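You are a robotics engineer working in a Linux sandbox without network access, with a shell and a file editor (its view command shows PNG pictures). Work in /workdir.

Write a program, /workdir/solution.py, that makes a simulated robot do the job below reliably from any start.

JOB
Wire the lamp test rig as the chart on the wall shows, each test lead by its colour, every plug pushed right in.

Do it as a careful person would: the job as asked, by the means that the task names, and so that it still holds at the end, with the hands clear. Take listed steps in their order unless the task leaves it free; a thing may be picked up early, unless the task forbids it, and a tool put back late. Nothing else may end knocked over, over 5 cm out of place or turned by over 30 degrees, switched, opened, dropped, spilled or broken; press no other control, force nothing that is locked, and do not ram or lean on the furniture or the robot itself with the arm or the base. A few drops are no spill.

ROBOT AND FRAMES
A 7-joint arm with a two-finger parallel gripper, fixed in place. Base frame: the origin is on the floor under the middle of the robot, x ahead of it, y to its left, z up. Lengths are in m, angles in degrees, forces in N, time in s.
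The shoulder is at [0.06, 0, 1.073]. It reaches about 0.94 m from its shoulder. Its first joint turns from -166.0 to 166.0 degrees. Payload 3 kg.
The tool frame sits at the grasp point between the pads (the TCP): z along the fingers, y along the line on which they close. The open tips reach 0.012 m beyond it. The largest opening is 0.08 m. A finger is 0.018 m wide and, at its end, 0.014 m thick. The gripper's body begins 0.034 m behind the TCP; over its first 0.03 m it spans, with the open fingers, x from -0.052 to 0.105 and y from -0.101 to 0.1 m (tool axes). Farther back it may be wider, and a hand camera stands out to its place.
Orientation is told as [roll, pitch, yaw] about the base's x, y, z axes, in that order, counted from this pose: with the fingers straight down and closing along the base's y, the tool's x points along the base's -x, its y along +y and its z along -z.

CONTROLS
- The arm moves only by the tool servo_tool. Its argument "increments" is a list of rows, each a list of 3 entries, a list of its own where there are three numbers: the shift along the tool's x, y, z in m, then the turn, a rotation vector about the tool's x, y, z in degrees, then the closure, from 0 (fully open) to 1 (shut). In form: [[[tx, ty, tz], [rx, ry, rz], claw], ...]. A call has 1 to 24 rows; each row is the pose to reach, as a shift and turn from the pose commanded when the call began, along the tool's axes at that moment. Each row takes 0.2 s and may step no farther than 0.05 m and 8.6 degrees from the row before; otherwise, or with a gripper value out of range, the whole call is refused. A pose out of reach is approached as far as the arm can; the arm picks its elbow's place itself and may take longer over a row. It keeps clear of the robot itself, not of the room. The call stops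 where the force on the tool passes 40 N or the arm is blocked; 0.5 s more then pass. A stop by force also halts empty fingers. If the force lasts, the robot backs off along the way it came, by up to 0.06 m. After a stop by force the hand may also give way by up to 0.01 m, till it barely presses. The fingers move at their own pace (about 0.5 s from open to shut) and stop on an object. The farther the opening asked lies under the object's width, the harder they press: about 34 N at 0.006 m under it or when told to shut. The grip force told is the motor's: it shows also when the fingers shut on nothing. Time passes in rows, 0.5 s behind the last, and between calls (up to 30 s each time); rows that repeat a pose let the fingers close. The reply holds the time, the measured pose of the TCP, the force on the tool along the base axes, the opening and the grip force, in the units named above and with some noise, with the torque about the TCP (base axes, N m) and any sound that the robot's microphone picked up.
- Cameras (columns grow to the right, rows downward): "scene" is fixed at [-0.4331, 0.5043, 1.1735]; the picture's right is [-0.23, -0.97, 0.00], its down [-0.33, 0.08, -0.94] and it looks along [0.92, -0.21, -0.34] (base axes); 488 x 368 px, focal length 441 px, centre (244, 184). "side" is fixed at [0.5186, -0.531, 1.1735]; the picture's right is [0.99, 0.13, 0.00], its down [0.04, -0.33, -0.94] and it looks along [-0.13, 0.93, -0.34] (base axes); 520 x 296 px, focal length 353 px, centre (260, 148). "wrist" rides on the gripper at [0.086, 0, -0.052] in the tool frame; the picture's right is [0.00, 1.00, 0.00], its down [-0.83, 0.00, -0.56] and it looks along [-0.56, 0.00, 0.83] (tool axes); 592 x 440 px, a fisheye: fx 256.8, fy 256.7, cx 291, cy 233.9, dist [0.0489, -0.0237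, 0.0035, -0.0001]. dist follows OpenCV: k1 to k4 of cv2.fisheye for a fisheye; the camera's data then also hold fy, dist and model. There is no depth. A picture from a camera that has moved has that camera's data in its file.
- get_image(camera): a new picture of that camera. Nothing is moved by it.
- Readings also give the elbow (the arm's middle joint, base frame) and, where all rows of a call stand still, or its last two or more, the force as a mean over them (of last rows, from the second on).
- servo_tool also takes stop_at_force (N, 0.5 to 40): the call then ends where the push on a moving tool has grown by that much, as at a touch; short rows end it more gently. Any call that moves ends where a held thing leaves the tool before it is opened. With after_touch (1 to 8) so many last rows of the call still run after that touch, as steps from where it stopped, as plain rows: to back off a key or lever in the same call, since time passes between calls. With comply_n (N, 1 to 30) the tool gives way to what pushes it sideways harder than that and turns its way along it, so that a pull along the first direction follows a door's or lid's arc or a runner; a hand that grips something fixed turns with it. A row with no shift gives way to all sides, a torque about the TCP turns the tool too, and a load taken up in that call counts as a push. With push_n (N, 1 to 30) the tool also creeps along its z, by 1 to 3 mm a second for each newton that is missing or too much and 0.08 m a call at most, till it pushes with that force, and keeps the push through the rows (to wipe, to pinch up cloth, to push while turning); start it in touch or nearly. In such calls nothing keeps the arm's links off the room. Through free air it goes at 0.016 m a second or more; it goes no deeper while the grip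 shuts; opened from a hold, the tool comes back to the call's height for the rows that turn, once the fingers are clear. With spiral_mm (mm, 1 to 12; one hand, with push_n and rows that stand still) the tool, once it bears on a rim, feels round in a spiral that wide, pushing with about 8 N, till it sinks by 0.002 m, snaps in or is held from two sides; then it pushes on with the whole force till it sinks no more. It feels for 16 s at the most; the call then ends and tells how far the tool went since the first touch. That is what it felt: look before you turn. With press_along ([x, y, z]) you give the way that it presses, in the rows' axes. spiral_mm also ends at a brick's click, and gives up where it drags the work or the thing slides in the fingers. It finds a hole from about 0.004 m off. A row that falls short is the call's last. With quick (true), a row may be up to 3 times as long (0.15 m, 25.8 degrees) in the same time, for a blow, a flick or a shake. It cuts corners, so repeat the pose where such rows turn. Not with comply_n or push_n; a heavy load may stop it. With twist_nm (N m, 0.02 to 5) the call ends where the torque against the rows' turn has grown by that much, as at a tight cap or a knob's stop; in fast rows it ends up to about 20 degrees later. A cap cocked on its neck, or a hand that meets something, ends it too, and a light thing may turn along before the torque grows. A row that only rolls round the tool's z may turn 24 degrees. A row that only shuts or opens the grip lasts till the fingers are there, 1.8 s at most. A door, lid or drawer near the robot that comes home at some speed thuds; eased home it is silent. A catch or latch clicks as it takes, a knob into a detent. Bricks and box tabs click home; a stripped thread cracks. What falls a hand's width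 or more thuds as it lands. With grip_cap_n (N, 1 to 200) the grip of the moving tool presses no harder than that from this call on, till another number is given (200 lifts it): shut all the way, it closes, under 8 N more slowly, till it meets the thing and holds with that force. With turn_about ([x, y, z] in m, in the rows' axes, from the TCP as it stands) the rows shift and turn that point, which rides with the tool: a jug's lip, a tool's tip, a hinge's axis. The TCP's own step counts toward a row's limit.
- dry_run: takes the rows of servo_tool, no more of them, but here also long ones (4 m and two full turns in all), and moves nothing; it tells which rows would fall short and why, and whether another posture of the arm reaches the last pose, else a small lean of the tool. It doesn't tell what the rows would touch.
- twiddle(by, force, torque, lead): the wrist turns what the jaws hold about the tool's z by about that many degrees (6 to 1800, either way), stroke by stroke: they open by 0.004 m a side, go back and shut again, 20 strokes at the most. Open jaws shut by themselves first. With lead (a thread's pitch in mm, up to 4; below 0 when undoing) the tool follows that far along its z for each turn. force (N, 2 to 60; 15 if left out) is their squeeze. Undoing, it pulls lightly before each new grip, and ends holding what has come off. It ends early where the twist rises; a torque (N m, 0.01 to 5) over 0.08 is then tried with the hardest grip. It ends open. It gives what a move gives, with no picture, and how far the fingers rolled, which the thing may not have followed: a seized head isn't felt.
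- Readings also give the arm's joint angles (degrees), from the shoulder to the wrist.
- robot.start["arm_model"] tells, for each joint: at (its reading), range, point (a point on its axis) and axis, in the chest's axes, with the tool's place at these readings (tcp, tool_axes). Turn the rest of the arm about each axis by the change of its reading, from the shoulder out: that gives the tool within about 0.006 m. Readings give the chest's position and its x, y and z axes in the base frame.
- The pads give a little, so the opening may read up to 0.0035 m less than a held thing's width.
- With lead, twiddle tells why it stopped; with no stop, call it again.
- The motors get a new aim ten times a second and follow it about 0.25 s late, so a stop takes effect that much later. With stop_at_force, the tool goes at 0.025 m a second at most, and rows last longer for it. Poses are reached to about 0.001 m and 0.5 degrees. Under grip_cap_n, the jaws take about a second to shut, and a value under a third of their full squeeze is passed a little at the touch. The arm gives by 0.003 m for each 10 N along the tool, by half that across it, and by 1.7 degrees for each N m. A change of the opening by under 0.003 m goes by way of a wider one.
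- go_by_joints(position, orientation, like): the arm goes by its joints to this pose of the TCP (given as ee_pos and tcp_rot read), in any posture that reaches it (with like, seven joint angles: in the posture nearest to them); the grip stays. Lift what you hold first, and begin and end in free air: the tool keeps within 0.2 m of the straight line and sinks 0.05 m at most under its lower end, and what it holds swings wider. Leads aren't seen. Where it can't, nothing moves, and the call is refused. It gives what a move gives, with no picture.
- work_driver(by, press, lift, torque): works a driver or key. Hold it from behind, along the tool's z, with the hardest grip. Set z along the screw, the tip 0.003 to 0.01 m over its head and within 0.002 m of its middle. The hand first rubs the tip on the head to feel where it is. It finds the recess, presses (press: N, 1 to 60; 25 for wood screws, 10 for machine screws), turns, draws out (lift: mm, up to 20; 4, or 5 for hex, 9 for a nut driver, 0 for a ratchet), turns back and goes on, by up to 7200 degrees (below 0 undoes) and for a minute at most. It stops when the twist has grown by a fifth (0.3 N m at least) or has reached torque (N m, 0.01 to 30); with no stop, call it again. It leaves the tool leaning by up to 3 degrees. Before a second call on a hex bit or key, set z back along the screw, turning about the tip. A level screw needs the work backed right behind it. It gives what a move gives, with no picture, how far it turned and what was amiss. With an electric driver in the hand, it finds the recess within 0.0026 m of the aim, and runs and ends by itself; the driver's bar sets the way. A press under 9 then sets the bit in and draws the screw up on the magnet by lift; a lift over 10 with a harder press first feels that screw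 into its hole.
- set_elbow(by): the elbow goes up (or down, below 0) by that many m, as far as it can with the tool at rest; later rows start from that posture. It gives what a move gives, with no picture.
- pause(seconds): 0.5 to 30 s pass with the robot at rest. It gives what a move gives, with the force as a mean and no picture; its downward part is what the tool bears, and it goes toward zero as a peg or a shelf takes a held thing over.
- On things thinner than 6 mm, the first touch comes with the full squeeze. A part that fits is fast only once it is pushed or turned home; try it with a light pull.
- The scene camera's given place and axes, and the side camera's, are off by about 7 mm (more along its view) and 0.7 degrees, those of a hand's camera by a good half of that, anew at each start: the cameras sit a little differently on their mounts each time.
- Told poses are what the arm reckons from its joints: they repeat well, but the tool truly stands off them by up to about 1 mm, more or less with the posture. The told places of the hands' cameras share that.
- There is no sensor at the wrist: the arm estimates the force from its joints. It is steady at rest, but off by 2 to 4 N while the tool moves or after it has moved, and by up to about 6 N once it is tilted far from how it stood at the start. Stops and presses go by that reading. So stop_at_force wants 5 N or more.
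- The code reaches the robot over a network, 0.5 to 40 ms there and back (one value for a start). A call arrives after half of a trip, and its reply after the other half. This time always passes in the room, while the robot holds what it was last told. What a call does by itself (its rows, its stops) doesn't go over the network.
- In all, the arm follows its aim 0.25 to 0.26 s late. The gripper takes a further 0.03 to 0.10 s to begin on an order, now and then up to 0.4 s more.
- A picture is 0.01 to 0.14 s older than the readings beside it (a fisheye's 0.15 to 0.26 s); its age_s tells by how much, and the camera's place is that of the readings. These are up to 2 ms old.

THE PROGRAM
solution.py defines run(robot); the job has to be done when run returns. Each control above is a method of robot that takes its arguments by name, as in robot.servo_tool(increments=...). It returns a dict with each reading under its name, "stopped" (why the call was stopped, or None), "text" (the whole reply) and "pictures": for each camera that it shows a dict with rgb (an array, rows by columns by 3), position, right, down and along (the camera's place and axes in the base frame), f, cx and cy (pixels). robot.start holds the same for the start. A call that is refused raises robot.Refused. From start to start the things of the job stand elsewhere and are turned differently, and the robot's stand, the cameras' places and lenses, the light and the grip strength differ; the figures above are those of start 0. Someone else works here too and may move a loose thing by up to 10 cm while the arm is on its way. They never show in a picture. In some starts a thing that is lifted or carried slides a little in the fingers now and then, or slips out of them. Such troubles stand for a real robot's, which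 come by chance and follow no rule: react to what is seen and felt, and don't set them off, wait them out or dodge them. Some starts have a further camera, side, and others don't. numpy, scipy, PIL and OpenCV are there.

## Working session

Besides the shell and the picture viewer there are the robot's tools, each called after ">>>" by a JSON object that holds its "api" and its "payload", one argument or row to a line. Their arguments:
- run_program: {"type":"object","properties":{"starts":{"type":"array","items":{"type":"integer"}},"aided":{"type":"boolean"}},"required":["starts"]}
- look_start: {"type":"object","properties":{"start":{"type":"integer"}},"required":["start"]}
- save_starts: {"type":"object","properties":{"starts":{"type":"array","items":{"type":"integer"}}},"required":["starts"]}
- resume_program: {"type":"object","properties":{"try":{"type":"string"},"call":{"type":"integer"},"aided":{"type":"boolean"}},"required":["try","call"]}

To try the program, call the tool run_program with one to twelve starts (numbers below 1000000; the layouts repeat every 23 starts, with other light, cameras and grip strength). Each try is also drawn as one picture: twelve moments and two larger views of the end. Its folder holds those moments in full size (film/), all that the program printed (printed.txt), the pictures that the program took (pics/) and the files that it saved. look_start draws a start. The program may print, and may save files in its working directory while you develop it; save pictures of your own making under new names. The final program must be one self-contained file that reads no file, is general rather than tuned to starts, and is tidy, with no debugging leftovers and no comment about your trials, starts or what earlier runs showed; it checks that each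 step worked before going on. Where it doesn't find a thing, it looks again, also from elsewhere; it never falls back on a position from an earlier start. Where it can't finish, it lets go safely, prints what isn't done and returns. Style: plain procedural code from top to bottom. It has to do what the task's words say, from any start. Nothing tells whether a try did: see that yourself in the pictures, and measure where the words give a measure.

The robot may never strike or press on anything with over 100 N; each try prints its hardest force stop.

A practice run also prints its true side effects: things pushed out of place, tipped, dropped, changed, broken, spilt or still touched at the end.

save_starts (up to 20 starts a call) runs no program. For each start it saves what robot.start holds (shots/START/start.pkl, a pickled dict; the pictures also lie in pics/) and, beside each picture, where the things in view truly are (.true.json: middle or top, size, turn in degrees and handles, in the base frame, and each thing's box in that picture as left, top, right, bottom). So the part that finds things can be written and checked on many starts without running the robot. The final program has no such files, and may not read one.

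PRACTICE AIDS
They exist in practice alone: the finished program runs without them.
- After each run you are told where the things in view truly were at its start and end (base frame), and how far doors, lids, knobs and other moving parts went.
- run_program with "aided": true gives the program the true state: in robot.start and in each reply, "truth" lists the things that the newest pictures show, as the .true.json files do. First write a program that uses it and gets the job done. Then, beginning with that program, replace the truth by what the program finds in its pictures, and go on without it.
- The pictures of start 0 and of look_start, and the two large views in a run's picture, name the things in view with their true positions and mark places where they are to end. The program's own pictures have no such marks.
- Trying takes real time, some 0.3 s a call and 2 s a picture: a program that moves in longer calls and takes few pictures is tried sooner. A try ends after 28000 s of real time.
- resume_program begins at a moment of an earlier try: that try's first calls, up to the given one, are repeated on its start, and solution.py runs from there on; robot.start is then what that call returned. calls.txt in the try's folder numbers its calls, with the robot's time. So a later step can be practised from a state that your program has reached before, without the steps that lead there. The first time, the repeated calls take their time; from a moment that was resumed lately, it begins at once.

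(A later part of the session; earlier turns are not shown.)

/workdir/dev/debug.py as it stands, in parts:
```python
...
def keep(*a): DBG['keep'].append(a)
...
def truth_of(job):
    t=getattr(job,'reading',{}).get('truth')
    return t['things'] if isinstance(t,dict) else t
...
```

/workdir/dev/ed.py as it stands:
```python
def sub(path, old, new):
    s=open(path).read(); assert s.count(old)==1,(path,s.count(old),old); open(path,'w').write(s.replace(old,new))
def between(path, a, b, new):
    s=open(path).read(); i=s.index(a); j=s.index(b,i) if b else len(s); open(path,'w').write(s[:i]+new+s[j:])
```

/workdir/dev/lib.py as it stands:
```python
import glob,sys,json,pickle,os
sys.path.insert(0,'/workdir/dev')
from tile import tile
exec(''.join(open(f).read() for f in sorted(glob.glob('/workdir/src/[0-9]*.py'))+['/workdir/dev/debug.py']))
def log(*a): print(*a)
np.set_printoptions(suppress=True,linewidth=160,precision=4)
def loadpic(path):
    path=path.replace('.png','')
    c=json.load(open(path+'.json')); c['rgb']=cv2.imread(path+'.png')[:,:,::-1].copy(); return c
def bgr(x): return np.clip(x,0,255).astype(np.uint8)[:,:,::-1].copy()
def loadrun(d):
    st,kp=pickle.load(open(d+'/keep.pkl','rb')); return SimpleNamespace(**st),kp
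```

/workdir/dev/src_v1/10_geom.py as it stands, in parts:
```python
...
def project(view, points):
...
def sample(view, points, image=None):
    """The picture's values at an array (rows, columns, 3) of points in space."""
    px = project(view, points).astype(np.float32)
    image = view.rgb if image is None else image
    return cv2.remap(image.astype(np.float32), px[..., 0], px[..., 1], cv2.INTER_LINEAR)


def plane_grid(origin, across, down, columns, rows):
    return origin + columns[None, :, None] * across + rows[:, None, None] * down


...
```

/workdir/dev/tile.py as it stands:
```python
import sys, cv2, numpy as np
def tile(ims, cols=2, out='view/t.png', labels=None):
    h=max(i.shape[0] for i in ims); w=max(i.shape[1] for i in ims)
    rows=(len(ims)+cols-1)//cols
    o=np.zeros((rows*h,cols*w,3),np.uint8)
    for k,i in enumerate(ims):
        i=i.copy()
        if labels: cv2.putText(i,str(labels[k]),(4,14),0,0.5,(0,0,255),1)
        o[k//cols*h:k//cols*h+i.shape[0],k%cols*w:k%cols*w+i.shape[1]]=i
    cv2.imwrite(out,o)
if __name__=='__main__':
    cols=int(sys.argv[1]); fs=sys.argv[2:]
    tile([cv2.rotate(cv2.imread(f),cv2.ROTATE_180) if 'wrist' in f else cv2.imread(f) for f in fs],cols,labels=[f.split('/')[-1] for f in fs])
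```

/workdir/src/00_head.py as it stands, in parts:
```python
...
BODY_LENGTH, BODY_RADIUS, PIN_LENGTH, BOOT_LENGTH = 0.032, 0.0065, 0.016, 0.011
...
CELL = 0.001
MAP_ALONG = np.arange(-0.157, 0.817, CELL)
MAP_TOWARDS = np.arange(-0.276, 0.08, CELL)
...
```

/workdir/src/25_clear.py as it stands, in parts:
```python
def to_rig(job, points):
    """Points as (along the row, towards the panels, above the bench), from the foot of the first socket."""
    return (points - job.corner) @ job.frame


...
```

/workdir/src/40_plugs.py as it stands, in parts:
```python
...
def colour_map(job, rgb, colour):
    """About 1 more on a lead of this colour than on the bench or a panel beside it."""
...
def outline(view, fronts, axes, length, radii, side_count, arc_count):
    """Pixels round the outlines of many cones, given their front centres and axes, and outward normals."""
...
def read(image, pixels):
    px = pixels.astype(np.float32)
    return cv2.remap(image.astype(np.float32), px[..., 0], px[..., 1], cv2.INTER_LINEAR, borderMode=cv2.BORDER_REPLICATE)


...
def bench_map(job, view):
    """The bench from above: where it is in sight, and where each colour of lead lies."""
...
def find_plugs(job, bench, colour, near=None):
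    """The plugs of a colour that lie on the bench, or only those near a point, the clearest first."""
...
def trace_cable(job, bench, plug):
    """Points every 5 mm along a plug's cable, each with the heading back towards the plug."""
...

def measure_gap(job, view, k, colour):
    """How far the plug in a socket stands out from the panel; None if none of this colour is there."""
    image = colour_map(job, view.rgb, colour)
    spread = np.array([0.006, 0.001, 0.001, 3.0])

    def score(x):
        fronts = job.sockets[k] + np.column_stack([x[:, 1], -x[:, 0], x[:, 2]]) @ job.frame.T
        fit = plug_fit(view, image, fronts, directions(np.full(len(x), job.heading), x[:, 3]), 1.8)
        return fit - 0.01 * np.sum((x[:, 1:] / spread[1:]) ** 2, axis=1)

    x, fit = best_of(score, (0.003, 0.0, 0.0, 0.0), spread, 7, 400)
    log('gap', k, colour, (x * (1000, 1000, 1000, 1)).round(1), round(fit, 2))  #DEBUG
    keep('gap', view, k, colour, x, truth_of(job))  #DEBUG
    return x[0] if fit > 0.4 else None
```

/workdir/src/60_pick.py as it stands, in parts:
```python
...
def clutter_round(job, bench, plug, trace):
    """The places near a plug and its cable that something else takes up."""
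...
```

>>> {"api": "run_program", "payload": {
  "starts": [0,16],
  "aided": true
}}

```text
start 0: the program ran to its end; ended at 500 s after 377 calls; force stops 0; side effects: none; picture: runs/012_start0/film.png
truly, at the start (base frame, m): red test lead middle [0.136, 0.529, 0.742]; red test plug middle [0.234, 0.603, 0.746], turned -77.0 degrees; red test plug middle [0.256, 0.505, 0.746], turned -77.0 degrees; black test lead middle [0.308, 0.335, 0.743]; black test plug middle [0.314, 0.498, 0.746], turned -45.0 degrees; black test plug middle [0.433, 0.377, 0.746], turned -45.0 degrees; yellow test lead middle [0.356, 0.168, 0.742]; yellow test plug middle [0.354, 0.29, 0.747], turned -23.0 degrees; yellow test plug middle [0.446, 0.251, 0.746], turned -23.0 degrees; blue test lead middle [0.457, 0.042, 0.741]; blue test plug middle [0.541, 0.13, 0.746], turned -68.0 degrees; blue test plug middle [0.579, 0.038, 0.746], turned -68.0 degrees
truly, at the end (base frame, m): red test lead middle [0.184, 0.502, 0.757]; red test plug middle [0.295, 0.592, 0.788], turned -45.0 degrees; red test plug middle [0.262, 0.503, 0.746], turned -48.0 degrees; black test lead middle [0.378, 0.368, 0.763]; black test plug middle [0.334, 0.546, 0.788], turned -45.0 degrees; black test plug middle [0.548, 0.339, 0.788], turned -45.0 degrees; yellow test lead middle [0.459, 0.278, 0.763]; yellow test plug middle [0.484, 0.403, 0.788], turned -45.0 degrees; yellow test plug middle [0.585, 0.302, 0.788], turned -45.0 degrees; blue test lead middle [0.579, 0.155, 0.764]; blue test plug middle [0.621, 0.265, 0.788], turned -45.0 degrees; blue test plug middle [0.692, 0.194, 0.788], turned -44.0 degrees
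Not done: the red lead is not right in METER A.
plugged 7 picks 13 frees 5 helds 7 gaps 8 short 2 outcomes iiiiiii

start 16: the program ran to its end; ended at 632 s after 477 calls; force stops 0; side effects: none; picture: runs/012_start16/film.png
truly, at the start (base frame, m): red test lead middle [0.37, 0.269, 0.741]; red test plug middle [0.412, 0.383, 0.746], turned -44.0 degrees; red test plug middle [0.483, 0.314, 0.746], turned -44.0 degrees; black test lead middle [0.401, 0.366, 0.743]; black test plug middle [0.434, 0.506, 0.746], turned -44.0 degrees; black test plug middle [0.556, 0.388, 0.746], turned -44.0 degrees; yellow test lead middle [0.565, 0.141, 0.742]; yellow test plug middle [0.626, 0.247, 0.746], turned -54.0 degrees; yellow test plug middle [0.685, 0.166, 0.746], turned -54.0 degrees; blue test lead middle [0.745, 0.027, 0.742]; blue test plug middle [0.757, 0.149, 0.746], turned -30.0 degrees; blue test plug middle [0.843, 0.099, 0.746], turned -30.0 degrees
truly, at the end (base frame, m): red test lead middle [0.493, 0.324, 0.756]; red test plug middle [0.391, 0.399, 0.746], turned 23.0 degrees; red test plug middle [0.587, 0.441, 0.788], turned -45.0 degrees; black test lead middle [0.546, 0.344, 0.761]; black test plug middle [0.514, 0.514, 0.788], turned -45.0 degrees; black test plug middle [0.725, 0.303, 0.788], turned -45.0 degrees; yellow test lead middle [0.655, 0.165, 0.756]; yellow test plug middle [0.62, 0.261, 0.746], turned -23.0 degrees; yellow test plug middle [0.762, 0.267, 0.788], turned -45.0 degrees; blue test lead middle [0.758, 0.117, 0.764]; blue test plug middle [0.798, 0.23, 0.788], turned -45.0 degrees; blue test plug middle [0.869, 0.159, 0.788], turned -45.0 degrees
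Not done: the red lead is not right in SUPPLY +.
Not done: the yellow lead is not right in METER COM.
plugged 6 picks 18 frees 0 helds 16 gaps 7 short 20 outcomes iiiiiipppppppppp
```

```bash
cd /workdir; grep -vE '^   push|^down' runs/012_start0/log.txt | cut -c1-210 | awk '/joints/{j=$0; next} {if ($1=="near"||$1=="held") print $0, j; else print}' | sed 's/  */ /g' | head -120
```

```text
 SHORT [np.float64(0.034), np.float64(21.714)] [0.4037, 0.2775, 1.0018] [-0.8, -21.7, 44.6] [137.6, -8.9, -93.1, 125.8, 163.3, -32.9, -169.3] ['out of reach, approached as far as the arm can: row 6 (row 6: jo
 SHORT [np.float64(0.034), np.float64(21.711)] [0.4038, 0.2772, 1.0015] [-0.7, -21.7, 44.6] [137.5, -9.0, -93.0, 125.8, 163.2, -32.9, -169.2] ['out of reach, approached as far as the arm can: row 1 (row 1: jo
 FLIP [137.5, -9.0, -93.0, 125.8, 163.2, -32.9, -169.2] [13.7, -21.8, 29.0, 157.9, 28.6, 21.7, -26.6]
calib 52 [0.3005 0.5968 0.7882] 45.04 [ 3.3 3.8 -3.6 -4.9 4.5 -4.3] 0.17
 STOP stopped in row 6: the force on the tool changed by as much as was aske [ 0.31 -0.195 0.013]
bench 0.7402 0.7402
loose red(-0.055,-0.051,-33,0.56) red(0.029,-0.104,-33,0.59) black(0.081,-0.068,2,0.88) black(0.250,-0.070,-0,0.84) yellow(0.259,-0.186,22,0.75) yellow(0.351,-0.150,22,0.78) blue(0.497,-0.168,-23,0.80) blue(0.5
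== next black SUPPLY - 0.0 60.1
near black(0.079,-0.069,0,0.43) joints [ 90 27 -16 137 47 -5 -18]
 err along -0.6 side 0.1 z 0.7 yaw 0
grasp 23.0 0 0.026 0.02 0.0
shut 0.0118 34.1 0.0002
held black [ 0.7 0.7 -0.5 -0.2 0.1] 0.56 tilt 23.3 joints [106 32 -28 132 49 1 -10]
outcome in
gap 1 black [-0.2 0.2 0.4 -0.1] 0.68
loose red(-0.055,-0.051,-33,0.56) red(0.029,-0.104,-33,0.59) black(0.253,-0.070,3,0.86) yellow(0.243,-0.189,29,0.76) yellow(0.351,-0.150,22,0.78) blue(0.497,-0.169,-24,0.77) blue(0.589,-0.207,-24,0.76)
== next red SUPPLY + 0.2 96.9
near red(-0.056,-0.050,-32,0.62) joints [124 44 -45 118 18 24 62]
 err along -0.8 side -0.6 z 0.7 yaw -0
grasp 23.0 -32 0.026 0.02 1.7
shut 0.0118 33.6 0.0
held red [ 1.2 0.2 -1.3 -0.4 -0.2] 0.51 tilt 24.1 joints [ 97 29 -24 136 10 -2 23]
outcome in
gap 0 red [ 4. 0.3 -0.6 -1.5] 0.67
gap 0 red [-1.6 -0.1 -0.1 0. ] 0.78
loose red(-0.048,0.016,0,0.76) black(0.253,-0.070,3,0.84) yellow(0.243,-0.189,29,0.78) yellow(0.351,-0.150,22,0.78) blue(0.497,-0.168,-24,0.80) blue(0.588,-0.207,-25,0.76)
== next black LAMP - 0.0 158.0
near black(0.252,-0.070,2,0.39) joints [ 33 25 23 139 66 -12 -64]
 err along -0.8 side -0.4 z 0.7 yaw 1
grasp 23.0 2 0.026 0.02 0.0
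shut 0.011 33.8 0.0
held black [ 0.5 0.2 -1.2 -0.4 0.1] 0.48 tilt 24.1 joints [ 19 25 19 136 60 -5 -71]
outcome in
gap 5 black [-0.7 -0.2 -0.1 -0.7] 0.84
loose red(-0.049,0.017,-0,0.79) yellow(0.237,-0.183,33,0.82) yellow(0.350,-0.150,22,0.78) blue(0.497,-0.169,-24,0.78) blue(0.589,-0.207,-24,0.75)
== next yellow LAMP + 0.0 196.3
near yellow(0.350,-0.150,22,0.72) joints [ 59 15 -21 146 92 16 -117]
 err along -0.7 side 0.2 z 0.7 yaw 0
loose red(-0.048,0.017,-1,0.78) yellow(0.237,-0.182,33,0.81) yellow(0.351,-0.150,22,0.77) blue(0.497,-0.168,-23,0.76) blue(0.588,-0.207,-25,0.75)
== next blue LAMP SENSOR 0.0 204.2
near blue(0.497,-0.169,-23,0.68) joints [ 22 21 4 136 109 -3 -106]
 err along -0.9 side -0.4 z 0.7 yaw 0
grasp 23.0 -23 0.026 0.02 0.0
shut 0.0118 34.4 0.0001
held blue [ 1. 1.2 -1.7 -0.2 0.1] 0.36 tilt 25.1 joints [ 27 26 6 131 71 3 -84]
outcome in
gap 7 blue [-1.3 0. -0. 0.6] 0.8
loose red(-0.048,0.017,-1,0.80) yellow(0.238,-0.182,33,0.81) yellow(0.351,-0.150,22,0.78) blue(0.588,-0.203,-66,0.84)
== next yellow METER COM 0.0 241.1
near yellow(0.238,-0.183,32,0.70) joints [ 79 12 -26 151 104 14 -124]
 err along -0.3 side -0.5 z 0.7 yaw -1
loose red(-0.048,0.017,-0,0.78) yellow(0.238,-0.183,33,0.81) yellow(0.351,-0.150,22,0.77) blue(0.588,-0.203,-67,0.85)
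== next blue LUX IN 0.3 249.3
near blue(0.587,-0.204,-65,0.63) joints [ 42 25 -34 147 -5 -7 40]
 err along -2.7 side -0.4 z 0.7 yaw -0
loose red(-0.048,0.016,-0,0.78) yellow(0.238,-0.182,33,0.81) yellow(0.351,-0.150,22,0.78) blue(0.587,-0.203,-67,0.85)
== next yellow LAMP + 1.3 258.9
near yellow(0.351,-0.150,22,0.73) joints [ 54 15 -17 146 93 15 -118]
 err along -1.0 side 0.1 z 0.7 yaw 0
loose red(-0.048,0.016,-1,0.78) yellow(0.237,-0.182,33,0.81) yellow(0.351,-0.150,22,0.77) blue(0.588,-0.203,-67,0.84)
== next yellow METER COM 1.3 266.7
near yellow(0.238,-0.183,33,0.70) joints [ 83 12 -29 151 104 15 -124]
 err along -0.6 side -0.1 z 0.7 yaw 0
loose red(-0.048,0.017,-1,0.78) yellow(0.237,-0.182,33,0.81) yellow(0.351,-0.150,22,0.77) blue(0.587,-0.203,-67,0.85)
== next blue LUX IN 1.3 274.9
near blue(0.587,-0.203,-65,0.63) joints [ 42 25 -34 147 -6 -7 41]
 err along -1.7 side -0.2 z 0.7 yaw -0
loose red(0.054,-0.086,15,0.70) yellow(0.238,-0.182,33,0.81) yellow(0.351,-0.150,22,0.77) blue(0.587,-0.203,-67,0.84)
== free red 0.07 284.9
free [ 0.061 -0.117 0.014] [ 0.028 -0.141 0.005] 0.032 False
grasp 12.0 0 None 0.013 0.07
shut 0.0017 34.0 0.0006
loose red(-0.048,0.017,-1,0.79) yellow(0.238,-0.182,33,0.80) yellow(0.351,-0.150,22,0.76) blue(0.588,-0.203,-67,0.85)
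== free yellow 0.07 307.5
free [ 0.255 -0.209 0.014] [ 0.278 -0.241 0.005] 0.032 False
grasp 12.0 36 None 0.013 0.07
shut 0.0017 33.8 0.0001
loose red(-0.048,0.017,-0,0.79) yellow(0.277,-0.207,5,0.78) yellow(0.349,-0.150,22,0.78) blue(0.588,-0.203,-66,0.85)
== next yellow METER COM 0.0 328.3
near yellow(0.276,-0.208,4,0.74) joints [ 125 -44 -109 157 -118 28 70]
 err along -0.5 side 0.2 z 0.7 yaw 0
grasp 23.0 4 0.026 0.02 0.0
shut 0.0115 34.2 0.0
held yellow [ 1. 0.6 -0.6 -0.3 -0.2] 0.55 tilt 23.2 joints [ 150 -54 -114 135 -105 38 69]
outcome in
gap 4 yellow [-0.1 -0.2 0.2 -0.4] 0.86
loose red(-0.048,0.017,0,0.80) yellow(0.359,-0.143,-35,0.83) blue(0.587,-0.203,-66,0.86)
== next yellow LAMP + 0.8 369.1
near yellow(0.359,-0.144,-35,0.78) joints [ 131 -50 -109 145 -108 46 96]
 err along -0.6 side -0.8 z 0.7 yaw 0
grasp 23.0 -35 0.015 0.02 0.8
shut 0.011 34.0 -0.0001
held yellow [ 0.3 0.9 -2.9 -0.1 -0.7] 0.36 tilt 26.0 joints [ 136 -59 -115 130 -100 34 47]
outcome in
gap 6 yellow [ 0.1 -0.3 0.3 -0.2] 0.84
loose red(-0.048,0.017,-0,0.78) blue(0.587,-0.203,-67,0.87)
== free blue 0.07 407.6
free [ 0.558 -0.215 0.014] [ 0.538 -0.181 0.005] 0.032 False
grasp 12.0 -73 None 0.013 0.07
shut 0.0017 34.4 0.0003
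loose red(-0.048,0.015,-1,0.77) blue(0.571,-0.135,-47,0.84)
== next blue LUX IN 0.0 429.3
near blue(0.570,-0.136,-47,0.66) joints [ 132 -41 -127 130 -96 28 82]
 err along -2.4 side -0.9 z 0.7 yaw -1
grasp 23.0 -47 0.026 0.02 0.0
shut 0.011 33.3 0.0002
held blue [ 1. 0.5 -2.8 -0.5 0.1] 0.45 tilt 26.0 joints [ 129 -59 -122 117 -75 27 8]
outcome in
gap 8 blue [-1. -0.2 -0.1 0.7] 0.79
loose red(-0.048,0.017,-1,0.79)
== free red 0.63 469.9
free [-0.046 -0.055 0.014] [-0.012 -0.126 0.005] 0.072 False
grasp 12.0 -4 None 0.013 0.63
shut 0.0 26.7 0.0002
loose red(-0.048,0.015,-1,0.75)
== free red 0.91 485.4
free [-0.05 -0.076 0.014] [-0.012 -0.146 0.005] 0.092 False
grasp 12.0 -16 None 0.013 0.91
shut 0.0 26.6 0.0002
```

```bash
cd /workdir && grep -vE '^   push|^down' runs/012_start16/log.txt | cut -c1-290 | awk '/joints/{j=$0; next} {if ($1=="near"||$1=="held") print $0, j; else print}' | sed 's/  */ /g' | grep -E 'SHORT|FLIP|==|held|gap|loose|STOP|calib|bench' | head -48
```

```text
calib 54 [0.4766 0.5631 0.7886] 45.06 [-0. 0.9 -7.1 -4.6 -0.6 2.5] 0.15
 STOP stopped in row 7: the force on the tool changed by as much as was aske [ 0.309 -0.076 0.013]
bench 0.7406 0.7402
loose red(0.081,-0.181,3,0.76) red(0.180,-0.179,1,0.79) black(0.009,-0.078,5,0.94) black(0.179,-0.075,2,0.94) yellow(0.327,-0.125,-10,0.86) yellow(0.425,-0.141,-9,0.85) blue(0.493,-0.102,13,0.79) blue(0.589,-0.077,12,0.77)
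== next blue LUX IN 0.0 51.3
held blue [ 1.1 0.7 -1.4 0.7 -0.1] 0.62 tilt 24.3 joints [ 144 -81 -115 74 -67 47 -17]
 SHORT [np.float64(0.03), np.float64(8.302)] [0.8629, 0.1554, 0.8898] [-0.2, -8.3, 45.1] [163.8, -82.7, -104.3, 45.2, -72.3, 77.2, -18.0] ['out of reach, approached as far as the arm can: row 4 (row 4: joint 1 at its end (1 is at the shoulder); short by 0.013 ']
 SHORT [np.float64(0.029), np.float64(8.106)] [0.8631, 0.1548, 0.891] [-0.3, -8.1, 45.1] [163.5, -88.9, -90.2, 44.2, -87.0, 82.8, -17.5] ['out of reach, approached as far as the arm can: row 1 (row 1: joint 1 at its end (1 is at the shoulder); short by 0.014 ']
gap 8 blue [-2. 0.1 0.2 3.6] 0.74
loose red(0.081,-0.180,3,0.76) red(0.180,-0.179,1,0.78) black(0.010,-0.077,3,0.94) black(0.179,-0.076,0,0.95) yellow(0.327,-0.125,-10,0.86) yellow(0.425,-0.141,-9,0.86) blue(0.489,-0.103,11,0.81)
== next black SUPPLY - 0.0 91.4
held black [ 0.4 0.9 -0.1 0.6 0.1] 0.63 tilt 23.5 joints [ 161 -82 -104 118 -110 61 61]
 SHORT [np.float64(0.054), np.float64(14.306)] [0.4981, 0.4979, 0.8714] [0.4, -14.3, 45.1] [163.5, -96.0, -88.5, 107.0, -105.2, 82.8, 45.4] ['out of reach, approached as far as the arm can: row 2 (row 2: joint 1 at its end (1 is at the shoulder); short by 0.009 ']
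 SHORT [np.float64(0.054), np.float64(14.403)] [0.4983, 0.4978, 0.8712] [0.3, -14.4, 45.1] [163.5, -95.9, -88.5, 107.0, -105.3, 82.8, 45.5] ['out of reach, approached as far as the arm can: row 1 (row 1: joint 1 at its end (1 is at the shoulder); short by 0.018 ']
gap 1 black [ 8.7 -0.1 -0.5 -5. ] 0.63
 SHORT [np.float64(0.045), np.float64(15.9)] [0.5017, 0.5024, 0.878] [-0.1, -15.9, 45.0] [163.9, -91.6, -90.5, 106.6, -103.3, 79.0, 46.7] ['out of reach, approached as far as the arm can: row 4 (row 4: joint 1 at its end (1 is at the shoulder); short by 0.015 ']
 SHORT [np.float64(0.045), np.float64(16.001)] [0.5019, 0.5022, 0.878] [-0.2, -16.0, 45.0] [163.8, -91.6, -90.5, 106.7, -103.4, 78.9, 46.7] ['out of reach, approached as far as the arm can: row 1 (row 1: joint 1 at its end (1 is at the shoulder); short by 0.015 ']
gap 1 black [-2.8 -0.3 0.6 2.9] 0.62
loose red(0.081,-0.180,3,0.75) red(0.180,-0.178,2,0.78) black(0.181,-0.076,2,0.94) yellow(0.327,-0.125,-10,0.87) yellow(0.425,-0.141,-9,0.86) blue(0.489,-0.103,11,0.79)
== next blue LAMP SENSOR 0.0 146.7
held blue [ 1.5 0.2 -0.2 0.4 -0.3] 0.56 tilt 23.3 joints [ 138 -77 -112 98 -83 44 9]
 SHORT [np.float64(0.005), np.float64(1.52)] [0.8028, 0.2347, 0.9113] [0.2, -1.5, 45.2] [163.6, -82.7, -95.3, 56.6, -80.7, 88.1, -5.3] ['out of reach, approached as far as the arm can: row 4 (row 4: joint 1 at its end (1 is at the shoulder); short by 0.006 ']
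 SHORT [np.float64(0.005), np.float64(1.105)] [0.8027, 0.2345, 0.9114] [-0.1, -1.1, 45.1] [163.8, -85.6, -90.3, 56.1, -86.2, 91.1, -5.0] ['out of reach, approached as far as the arm can: row 1 (row 1: joint 1 at its end (1 is at the shoulder); short by 0.004 ']
gap 7 blue [-1.7 -0.1 -0. 1. ] 0.82
loose red(0.080,-0.180,3,0.76) red(0.180,-0.179,2,0.78) black(0.181,-0.075,0,0.93) yellow(0.327,-0.125,-9,0.86) yellow(0.426,-0.141,-10,0.85)
== next yellow LAMP + 0.0 184.1
held yellow [ 0.2 0.8 0.1 0.9 -0.3] 0.47 tilt 22.5 joints [ 137 -82 -107 104 -93 50 18]
gap 6 yellow [-0.4 0. 0.4 -0.3] 0.86
loose red(0.081,-0.180,3,0.76) red(0.180,-0.179,2,0.79) black(0.181,-0.076,2,0.93) yellow(0.317,-0.120,22,0.86)
== next yellow METER COM 0.0 224.7
loose red(0.081,-0.181,3,0.75) red(0.180,-0.179,2,0.79) black(0.181,-0.076,1,0.94) yellow(0.317,-0.119,22,0.85)
== next black LAMP - 0.16 232.1
held black [ 0.6 1.2 -0. 0.8 0.4] 0.59 tilt 22.9 joints [ 138 -80 -109 104 -91 47 17]
gap 5 black [-1.2 -0.1 0. 0.3] 0.88
loose red(0.081,-0.180,2,0.76) red(0.182,-0.179,-1,0.79) yellow(0.317,-0.119,22,0.86)
== next red METER A 0.0 270.2
held red [ 0.6 1. -0.6 0.6 -0. ] 0.66 tilt 23.8 joints [ 147 -78 -107 117 -103 51 45]
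 SHORT [np.float64(0.016), np.float64(4.804)] [0.5855, 0.4419, 0.9018] [0.2, -4.8, 45.1] [163.6, -79.6, -94.9, 93.5, -82.2, 80.4, 31.3] ['out of reach, approached as far as the arm can: row 4 (row 4: joint 1 at its end (1 is at the shoulder); short by 0.016 ']
 SHORT [np.float64(0.015), np.float64(4.401)] [0.5864, 0.4415, 0.903] [-0.1, -4.4, 45.1] [163.7, -85.4, -90.0, 92.9, -87.7, 86.0, 31.5] ['out of reach, approached as far as the arm can: row 1 (row 1: joint 1 at its end (1 is at the shoulder); short by 0.015 ']
gap 2 red [-2.1 -0.1 0.3 2.5] 0.77
loose red(0.071,-0.176,54,0.87) yellow(0.317,-0.119,22,0.86)
== next yellow METER COM 1.3 314.4
loose red(0.071,-0.176,53,0.87) yellow(0.317,-0.120,22,0.87)
== next red SUPPLY + 2.4 322.3
held red [ 0.5 0.6 -0.6 0.7 0.3] 0.64 tilt 23.9 joints [ 162 -81 -105 118 -110 60 62]
 SHORT [np.float64(0.006), np.float64(0.298)] [0.4412, 0.5234, 0.7971] [0.3, -23.8, 44.9] [163.8, -98.6, -98.8, 113.6, -121.2, 71.6, 57.5] ['out of reach, approached as far as the arm can: row 2 (row 2: joint 1, 2 at its end (1 is at the shoulder); short by 0.0']
loose red(0.070,-0.176,60,0.88) yellow(0.317,-0.119,22,0.86)
== next red SUPPLY + 2.2 351.0
```

```bash
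cd /workdir && cat > dev/gaptest.py <<'E'
exec(open('dev/lib.py').read())
def gaptest(items,cols=4):
    ims=[]
    for d,sel in items:
        job,kp=loadrun(d)
        for i,(_,view,k,colour,x,truth) in enumerate([k for k in kp if k[0]=='gap']):
            if sel is not None and i not in sel: continue
            g=measure_gap(job,view,k,colour)
            c=project(view,job.sockets[k]-0.02*job.frame[:,1])
            x0,y0=int(c[0])-45,int(c[1])-45; S=3
            b=cv2.resize(bgr(view.rgb*1.4)[y0:y0+90,x0:x0+90],None,fx=S,fy=S,interpolation=cv2.INTER_CUBIC)
            if g is not None:
                px,_=outline(view,(job.sockets[k]-g*job.frame[:,1])[None],job.frame[:,1][None],BODY_LENGTH,(BODY_RADIUS,)*2,4,7)
                for q in px[0]: cv2.circle(b,(int((q[0]-x0+.5)*S),int((q[1]-y0+.5)*S)),1,(0,255,0),-1)
            ims.append(cv2.rotate(b,cv2.ROTATE_180))
    tile(ims,cols)
if __name__=='__main__': gaptest(eval(sys.argv[1]))
E
python3 dev/gaptest.py "[('runs/012_start0',None),('runs/011_start0',None),('runs/012_start16',[1])]"; python3 - <<'E'
exec(open('/workdir/dev/lib.py').read())
job,kp=loadrun('/workdir/runs/012_start0')
print([x for x in [k for k in kp if k[0]=='gap'][0][-1] if 'black' in x['name']])
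E
```

```text
gap 1 black [-0.2  0.2  0.4 -0.1] 0.68
gap 0 red [ 4.   0.3 -0.6 -1.5] 0.67
gap 0 red [-1.6 -0.1 -0.1  0. ] 0.78
gap 5 black [-0.7 -0.2 -0.1 -0.7] 0.84
gap 7 blue [-1.3  0.  -0.   0.6] 0.8
gap 4 yellow [-0.1 -0.2  0.2 -0.4] 0.86
gap 6 yellow [ 0.1 -0.3  0.3 -0.2] 0.84
gap 8 blue [-1.  -0.2 -0.1  0.7] 0.79
gap 1 black [ 7.4  0.1 -0.7 -1. ] 0.73
gap 1 black [-0.3  0.5 -0.   0.4] 0.82
gap 5 black [ 0.5 -0.4  0.3 -0.1] 0.71
gap 1 black [ 8.7 -0.1 -0.5 -5. ] 0.63
[{'name': 'black test lead', 'centre': [0.317, 0.367, 0.755], 'corners': [[0.314, 0.269, 0.742], [0.414, 0.353, 0.746], [0.311, 0.524, 0.787], [0.293, 0.488, 0.78]], 'top_z': 0.787}, {'name': 'black test plug', 'centre': [0.334, 0.546, 0.788], 'size': [0.013, 0.013, 0.048], 'yaw': -45.0, 'tilt': 91, 'foot_top_z': [0.781, 0.795]}, {'name': 'black test plug', 'centre': [0.435, 0.376, 0.746], 'size': [0.013, 0.013, 0.048], 'yaw': -43.0, 'tilt': 90, 'foot_top_z': [0.738, 0.754]}]
```

View /workdir/view/t.png

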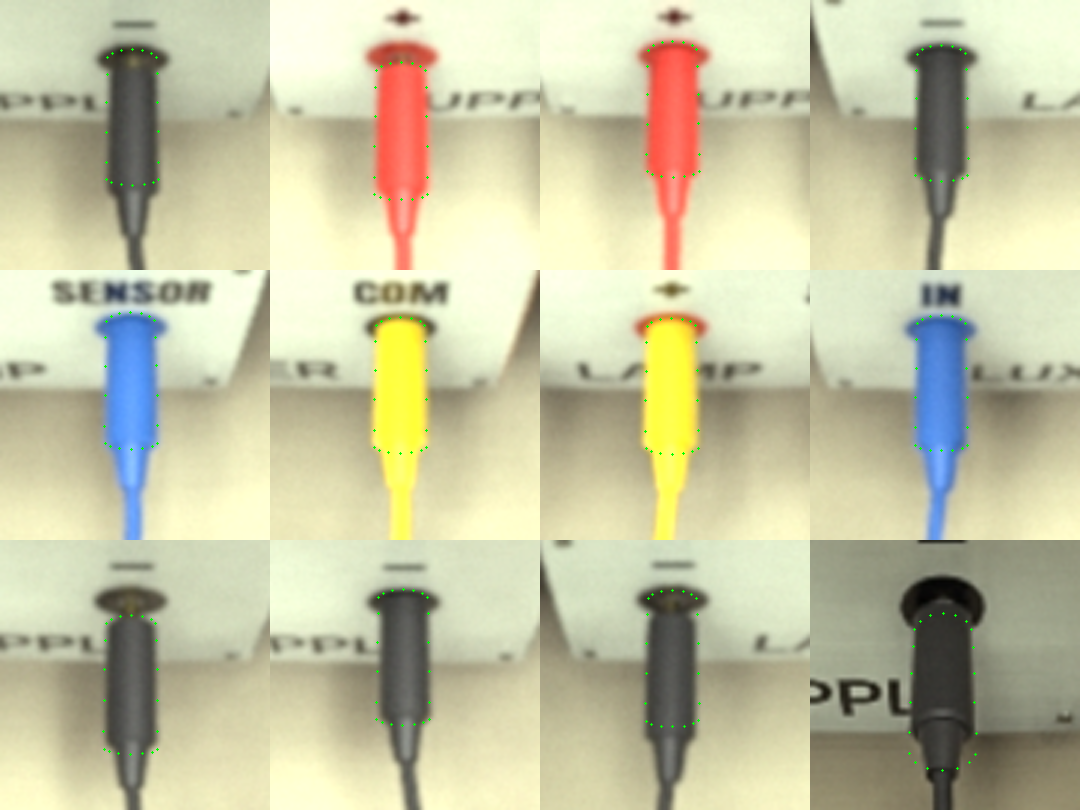

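```bash
cd /workdir && python3 - <<'E'
exec(open('dev/ed.py').read())
between('src/40_plugs.py','def measure_gap',None,'''def measure_gap(job, view, k, colour):
    """How far the plug in a socket stands out, from its rear shoulder as seen from above; None if it isn't there."""
    back, aside = np.arange(0.0, 0.06, 0.00025), np.arange(-21, 22) * 0.0005
    patch = sample(view, plane_grid(job.sockets[k], job.frame[:, 0], -job.frame[:, 1], aside, back), colour_map(job, view.rgb, colour))
    core, flank, beside = (patch[:, np.abs(np.abs(aside) - middle) < 0.0011].mean(axis=1) for middle in (0.002, 0.0055, 0.0095))
    full_width = np.clip((flank - beside) / np.maximum(core - beside, 0.25), 0.0, 1.0)
    step = np.convolve(full_width, np.repeat([-1.0, 1.0], 16), "same") / 16
    shoulder = np.argmax(np.where(np.abs(back - BODY_LENGTH - 0.005) < 0.011, step, 0.0))
    gap = back[shoulder] - BODY_LENGTH
    body = np.percentile((core - beside)[(back > gap + 0.006) & (back < gap + 0.03)], 20)
    log('gap', k, colour, round(gap * 1000, 1), round(step[shoulder], 2), round(body, 2))  #DEBUG
    keep('gap', view, k, colour, gap, truth_of(job))  #DEBUG
    return gap if step[shoulder] > 0.2 and body > 0.25 else None


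''')
sub('dev/gaptest.py',"            c=project(","""            if truth:
                t=min([x for x in truth if x['name']==colour+' test plug'],key=lambda x:np.linalg.norm(np.array(x['centre'])-job.sockets[k]))
                print('      true',round(-1000*(np.array(t['centre'])-job.sockets[k])@job.frame[:,1]-8,1),t['tilt'])
            c=project(""")
E
python3 dev/gaptest.py "[('runs/012_start0',None),('runs/011_start0',None),('runs/012_start16',None)]" | paste - - 
cat > dev/neartest.py <<'E'
exec(open('dev/lib.py').read())
def neartest(d,sel):
    job,kp=loadrun(d); job.mishaps=[]; ims=[]
    N=[k for k in kp if k[0]=='near']
    for i in sel:
        _,view,plug,near,truth=N[i]
        b=bench_map(job,view); p=find_plugs(job,b,plug.colour,plug.centre)[0]
        tr=trace_cable(job,b,p); cl=clutter_round(job,b,p,tr)
        im=bgr(sample(view,b.cells)); im2=bgr(np.dstack([b.leads['red']+b.leads['yellow']+b.leads['black'],b.leads['yellow']+b.leads['black'],b.leads['blue']+b.leads['black']])*200)
        cell=lambda P:((to_rig(job,P)[...,:2]-(MAP_ALONG[0],MAP_TOWARDS[0]))/CELL+.5).astype(int)
        for x,y in cell(cl): im2[y,x]=(255,0,255)
        for x,y in cell(np.array([t[0] for t in tr])): im2[max(y,0),x]=(0,255,0)
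        x,y=cell(p.centre)+50
        for q in (im,im2): ims.append(cv2.resize(cv2.copyMakeBorder(q,50,50,50,50,0)[y-50:y+50,x-50:x+50][::-1],None,fx=3,fy=3,interpolation=0))
    tile(ims,4)
if __name__=='__main__': neartest(sys.argv[1],eval(sys.argv[2]))
E
python3 dev/neartest.py runs/012_start0 '[1,3,5,6,0,2]'
```

```text
gap 1 black 4.2 0.77 0.55	      true 4.3 91
gap 0 red 4.2 0.51 0.98	      true 3.6 91
gap 0 red -0.3 0.52 0.99	      true -0.7 91
gap 5 black 0.0 0.66 0.73	      true -0.4 90
gap 7 blue 0.0 0.5 1.0	      true 0.4 91
gap 4 yellow 0.8 0.58 1.0	      true -0.5 91
gap 6 yellow 1.3 0.55 1.0	      true -0.4 91
gap 8 blue 0.5 0.47 1.0	      true 0.5 91
gap 1 black 7.0 0.74 0.58	      true 6.6 90
gap 1 black 0.8 0.68 0.56	      true 1.0 90
gap 5 black 6.0 0.54 0.73	      true 6.0 91
gap 8 blue 0.8 0.58 1.0	      true 0.9 91
gap 1 black 6.0 0.88 0.66	      true 4.6 91
gap 1 black 2.0 0.79 0.83	      true 0.3 91
gap 7 blue 0.0 0.54 1.0	      true 0.8 91
gap 6 yellow 0.8 0.6 1.0	      true 0.0 90
gap 5 black 0.3 0.81 0.7	      true 0.7 91
gap 2 red 0.3 0.6 1.0	      true 0.4 90
```

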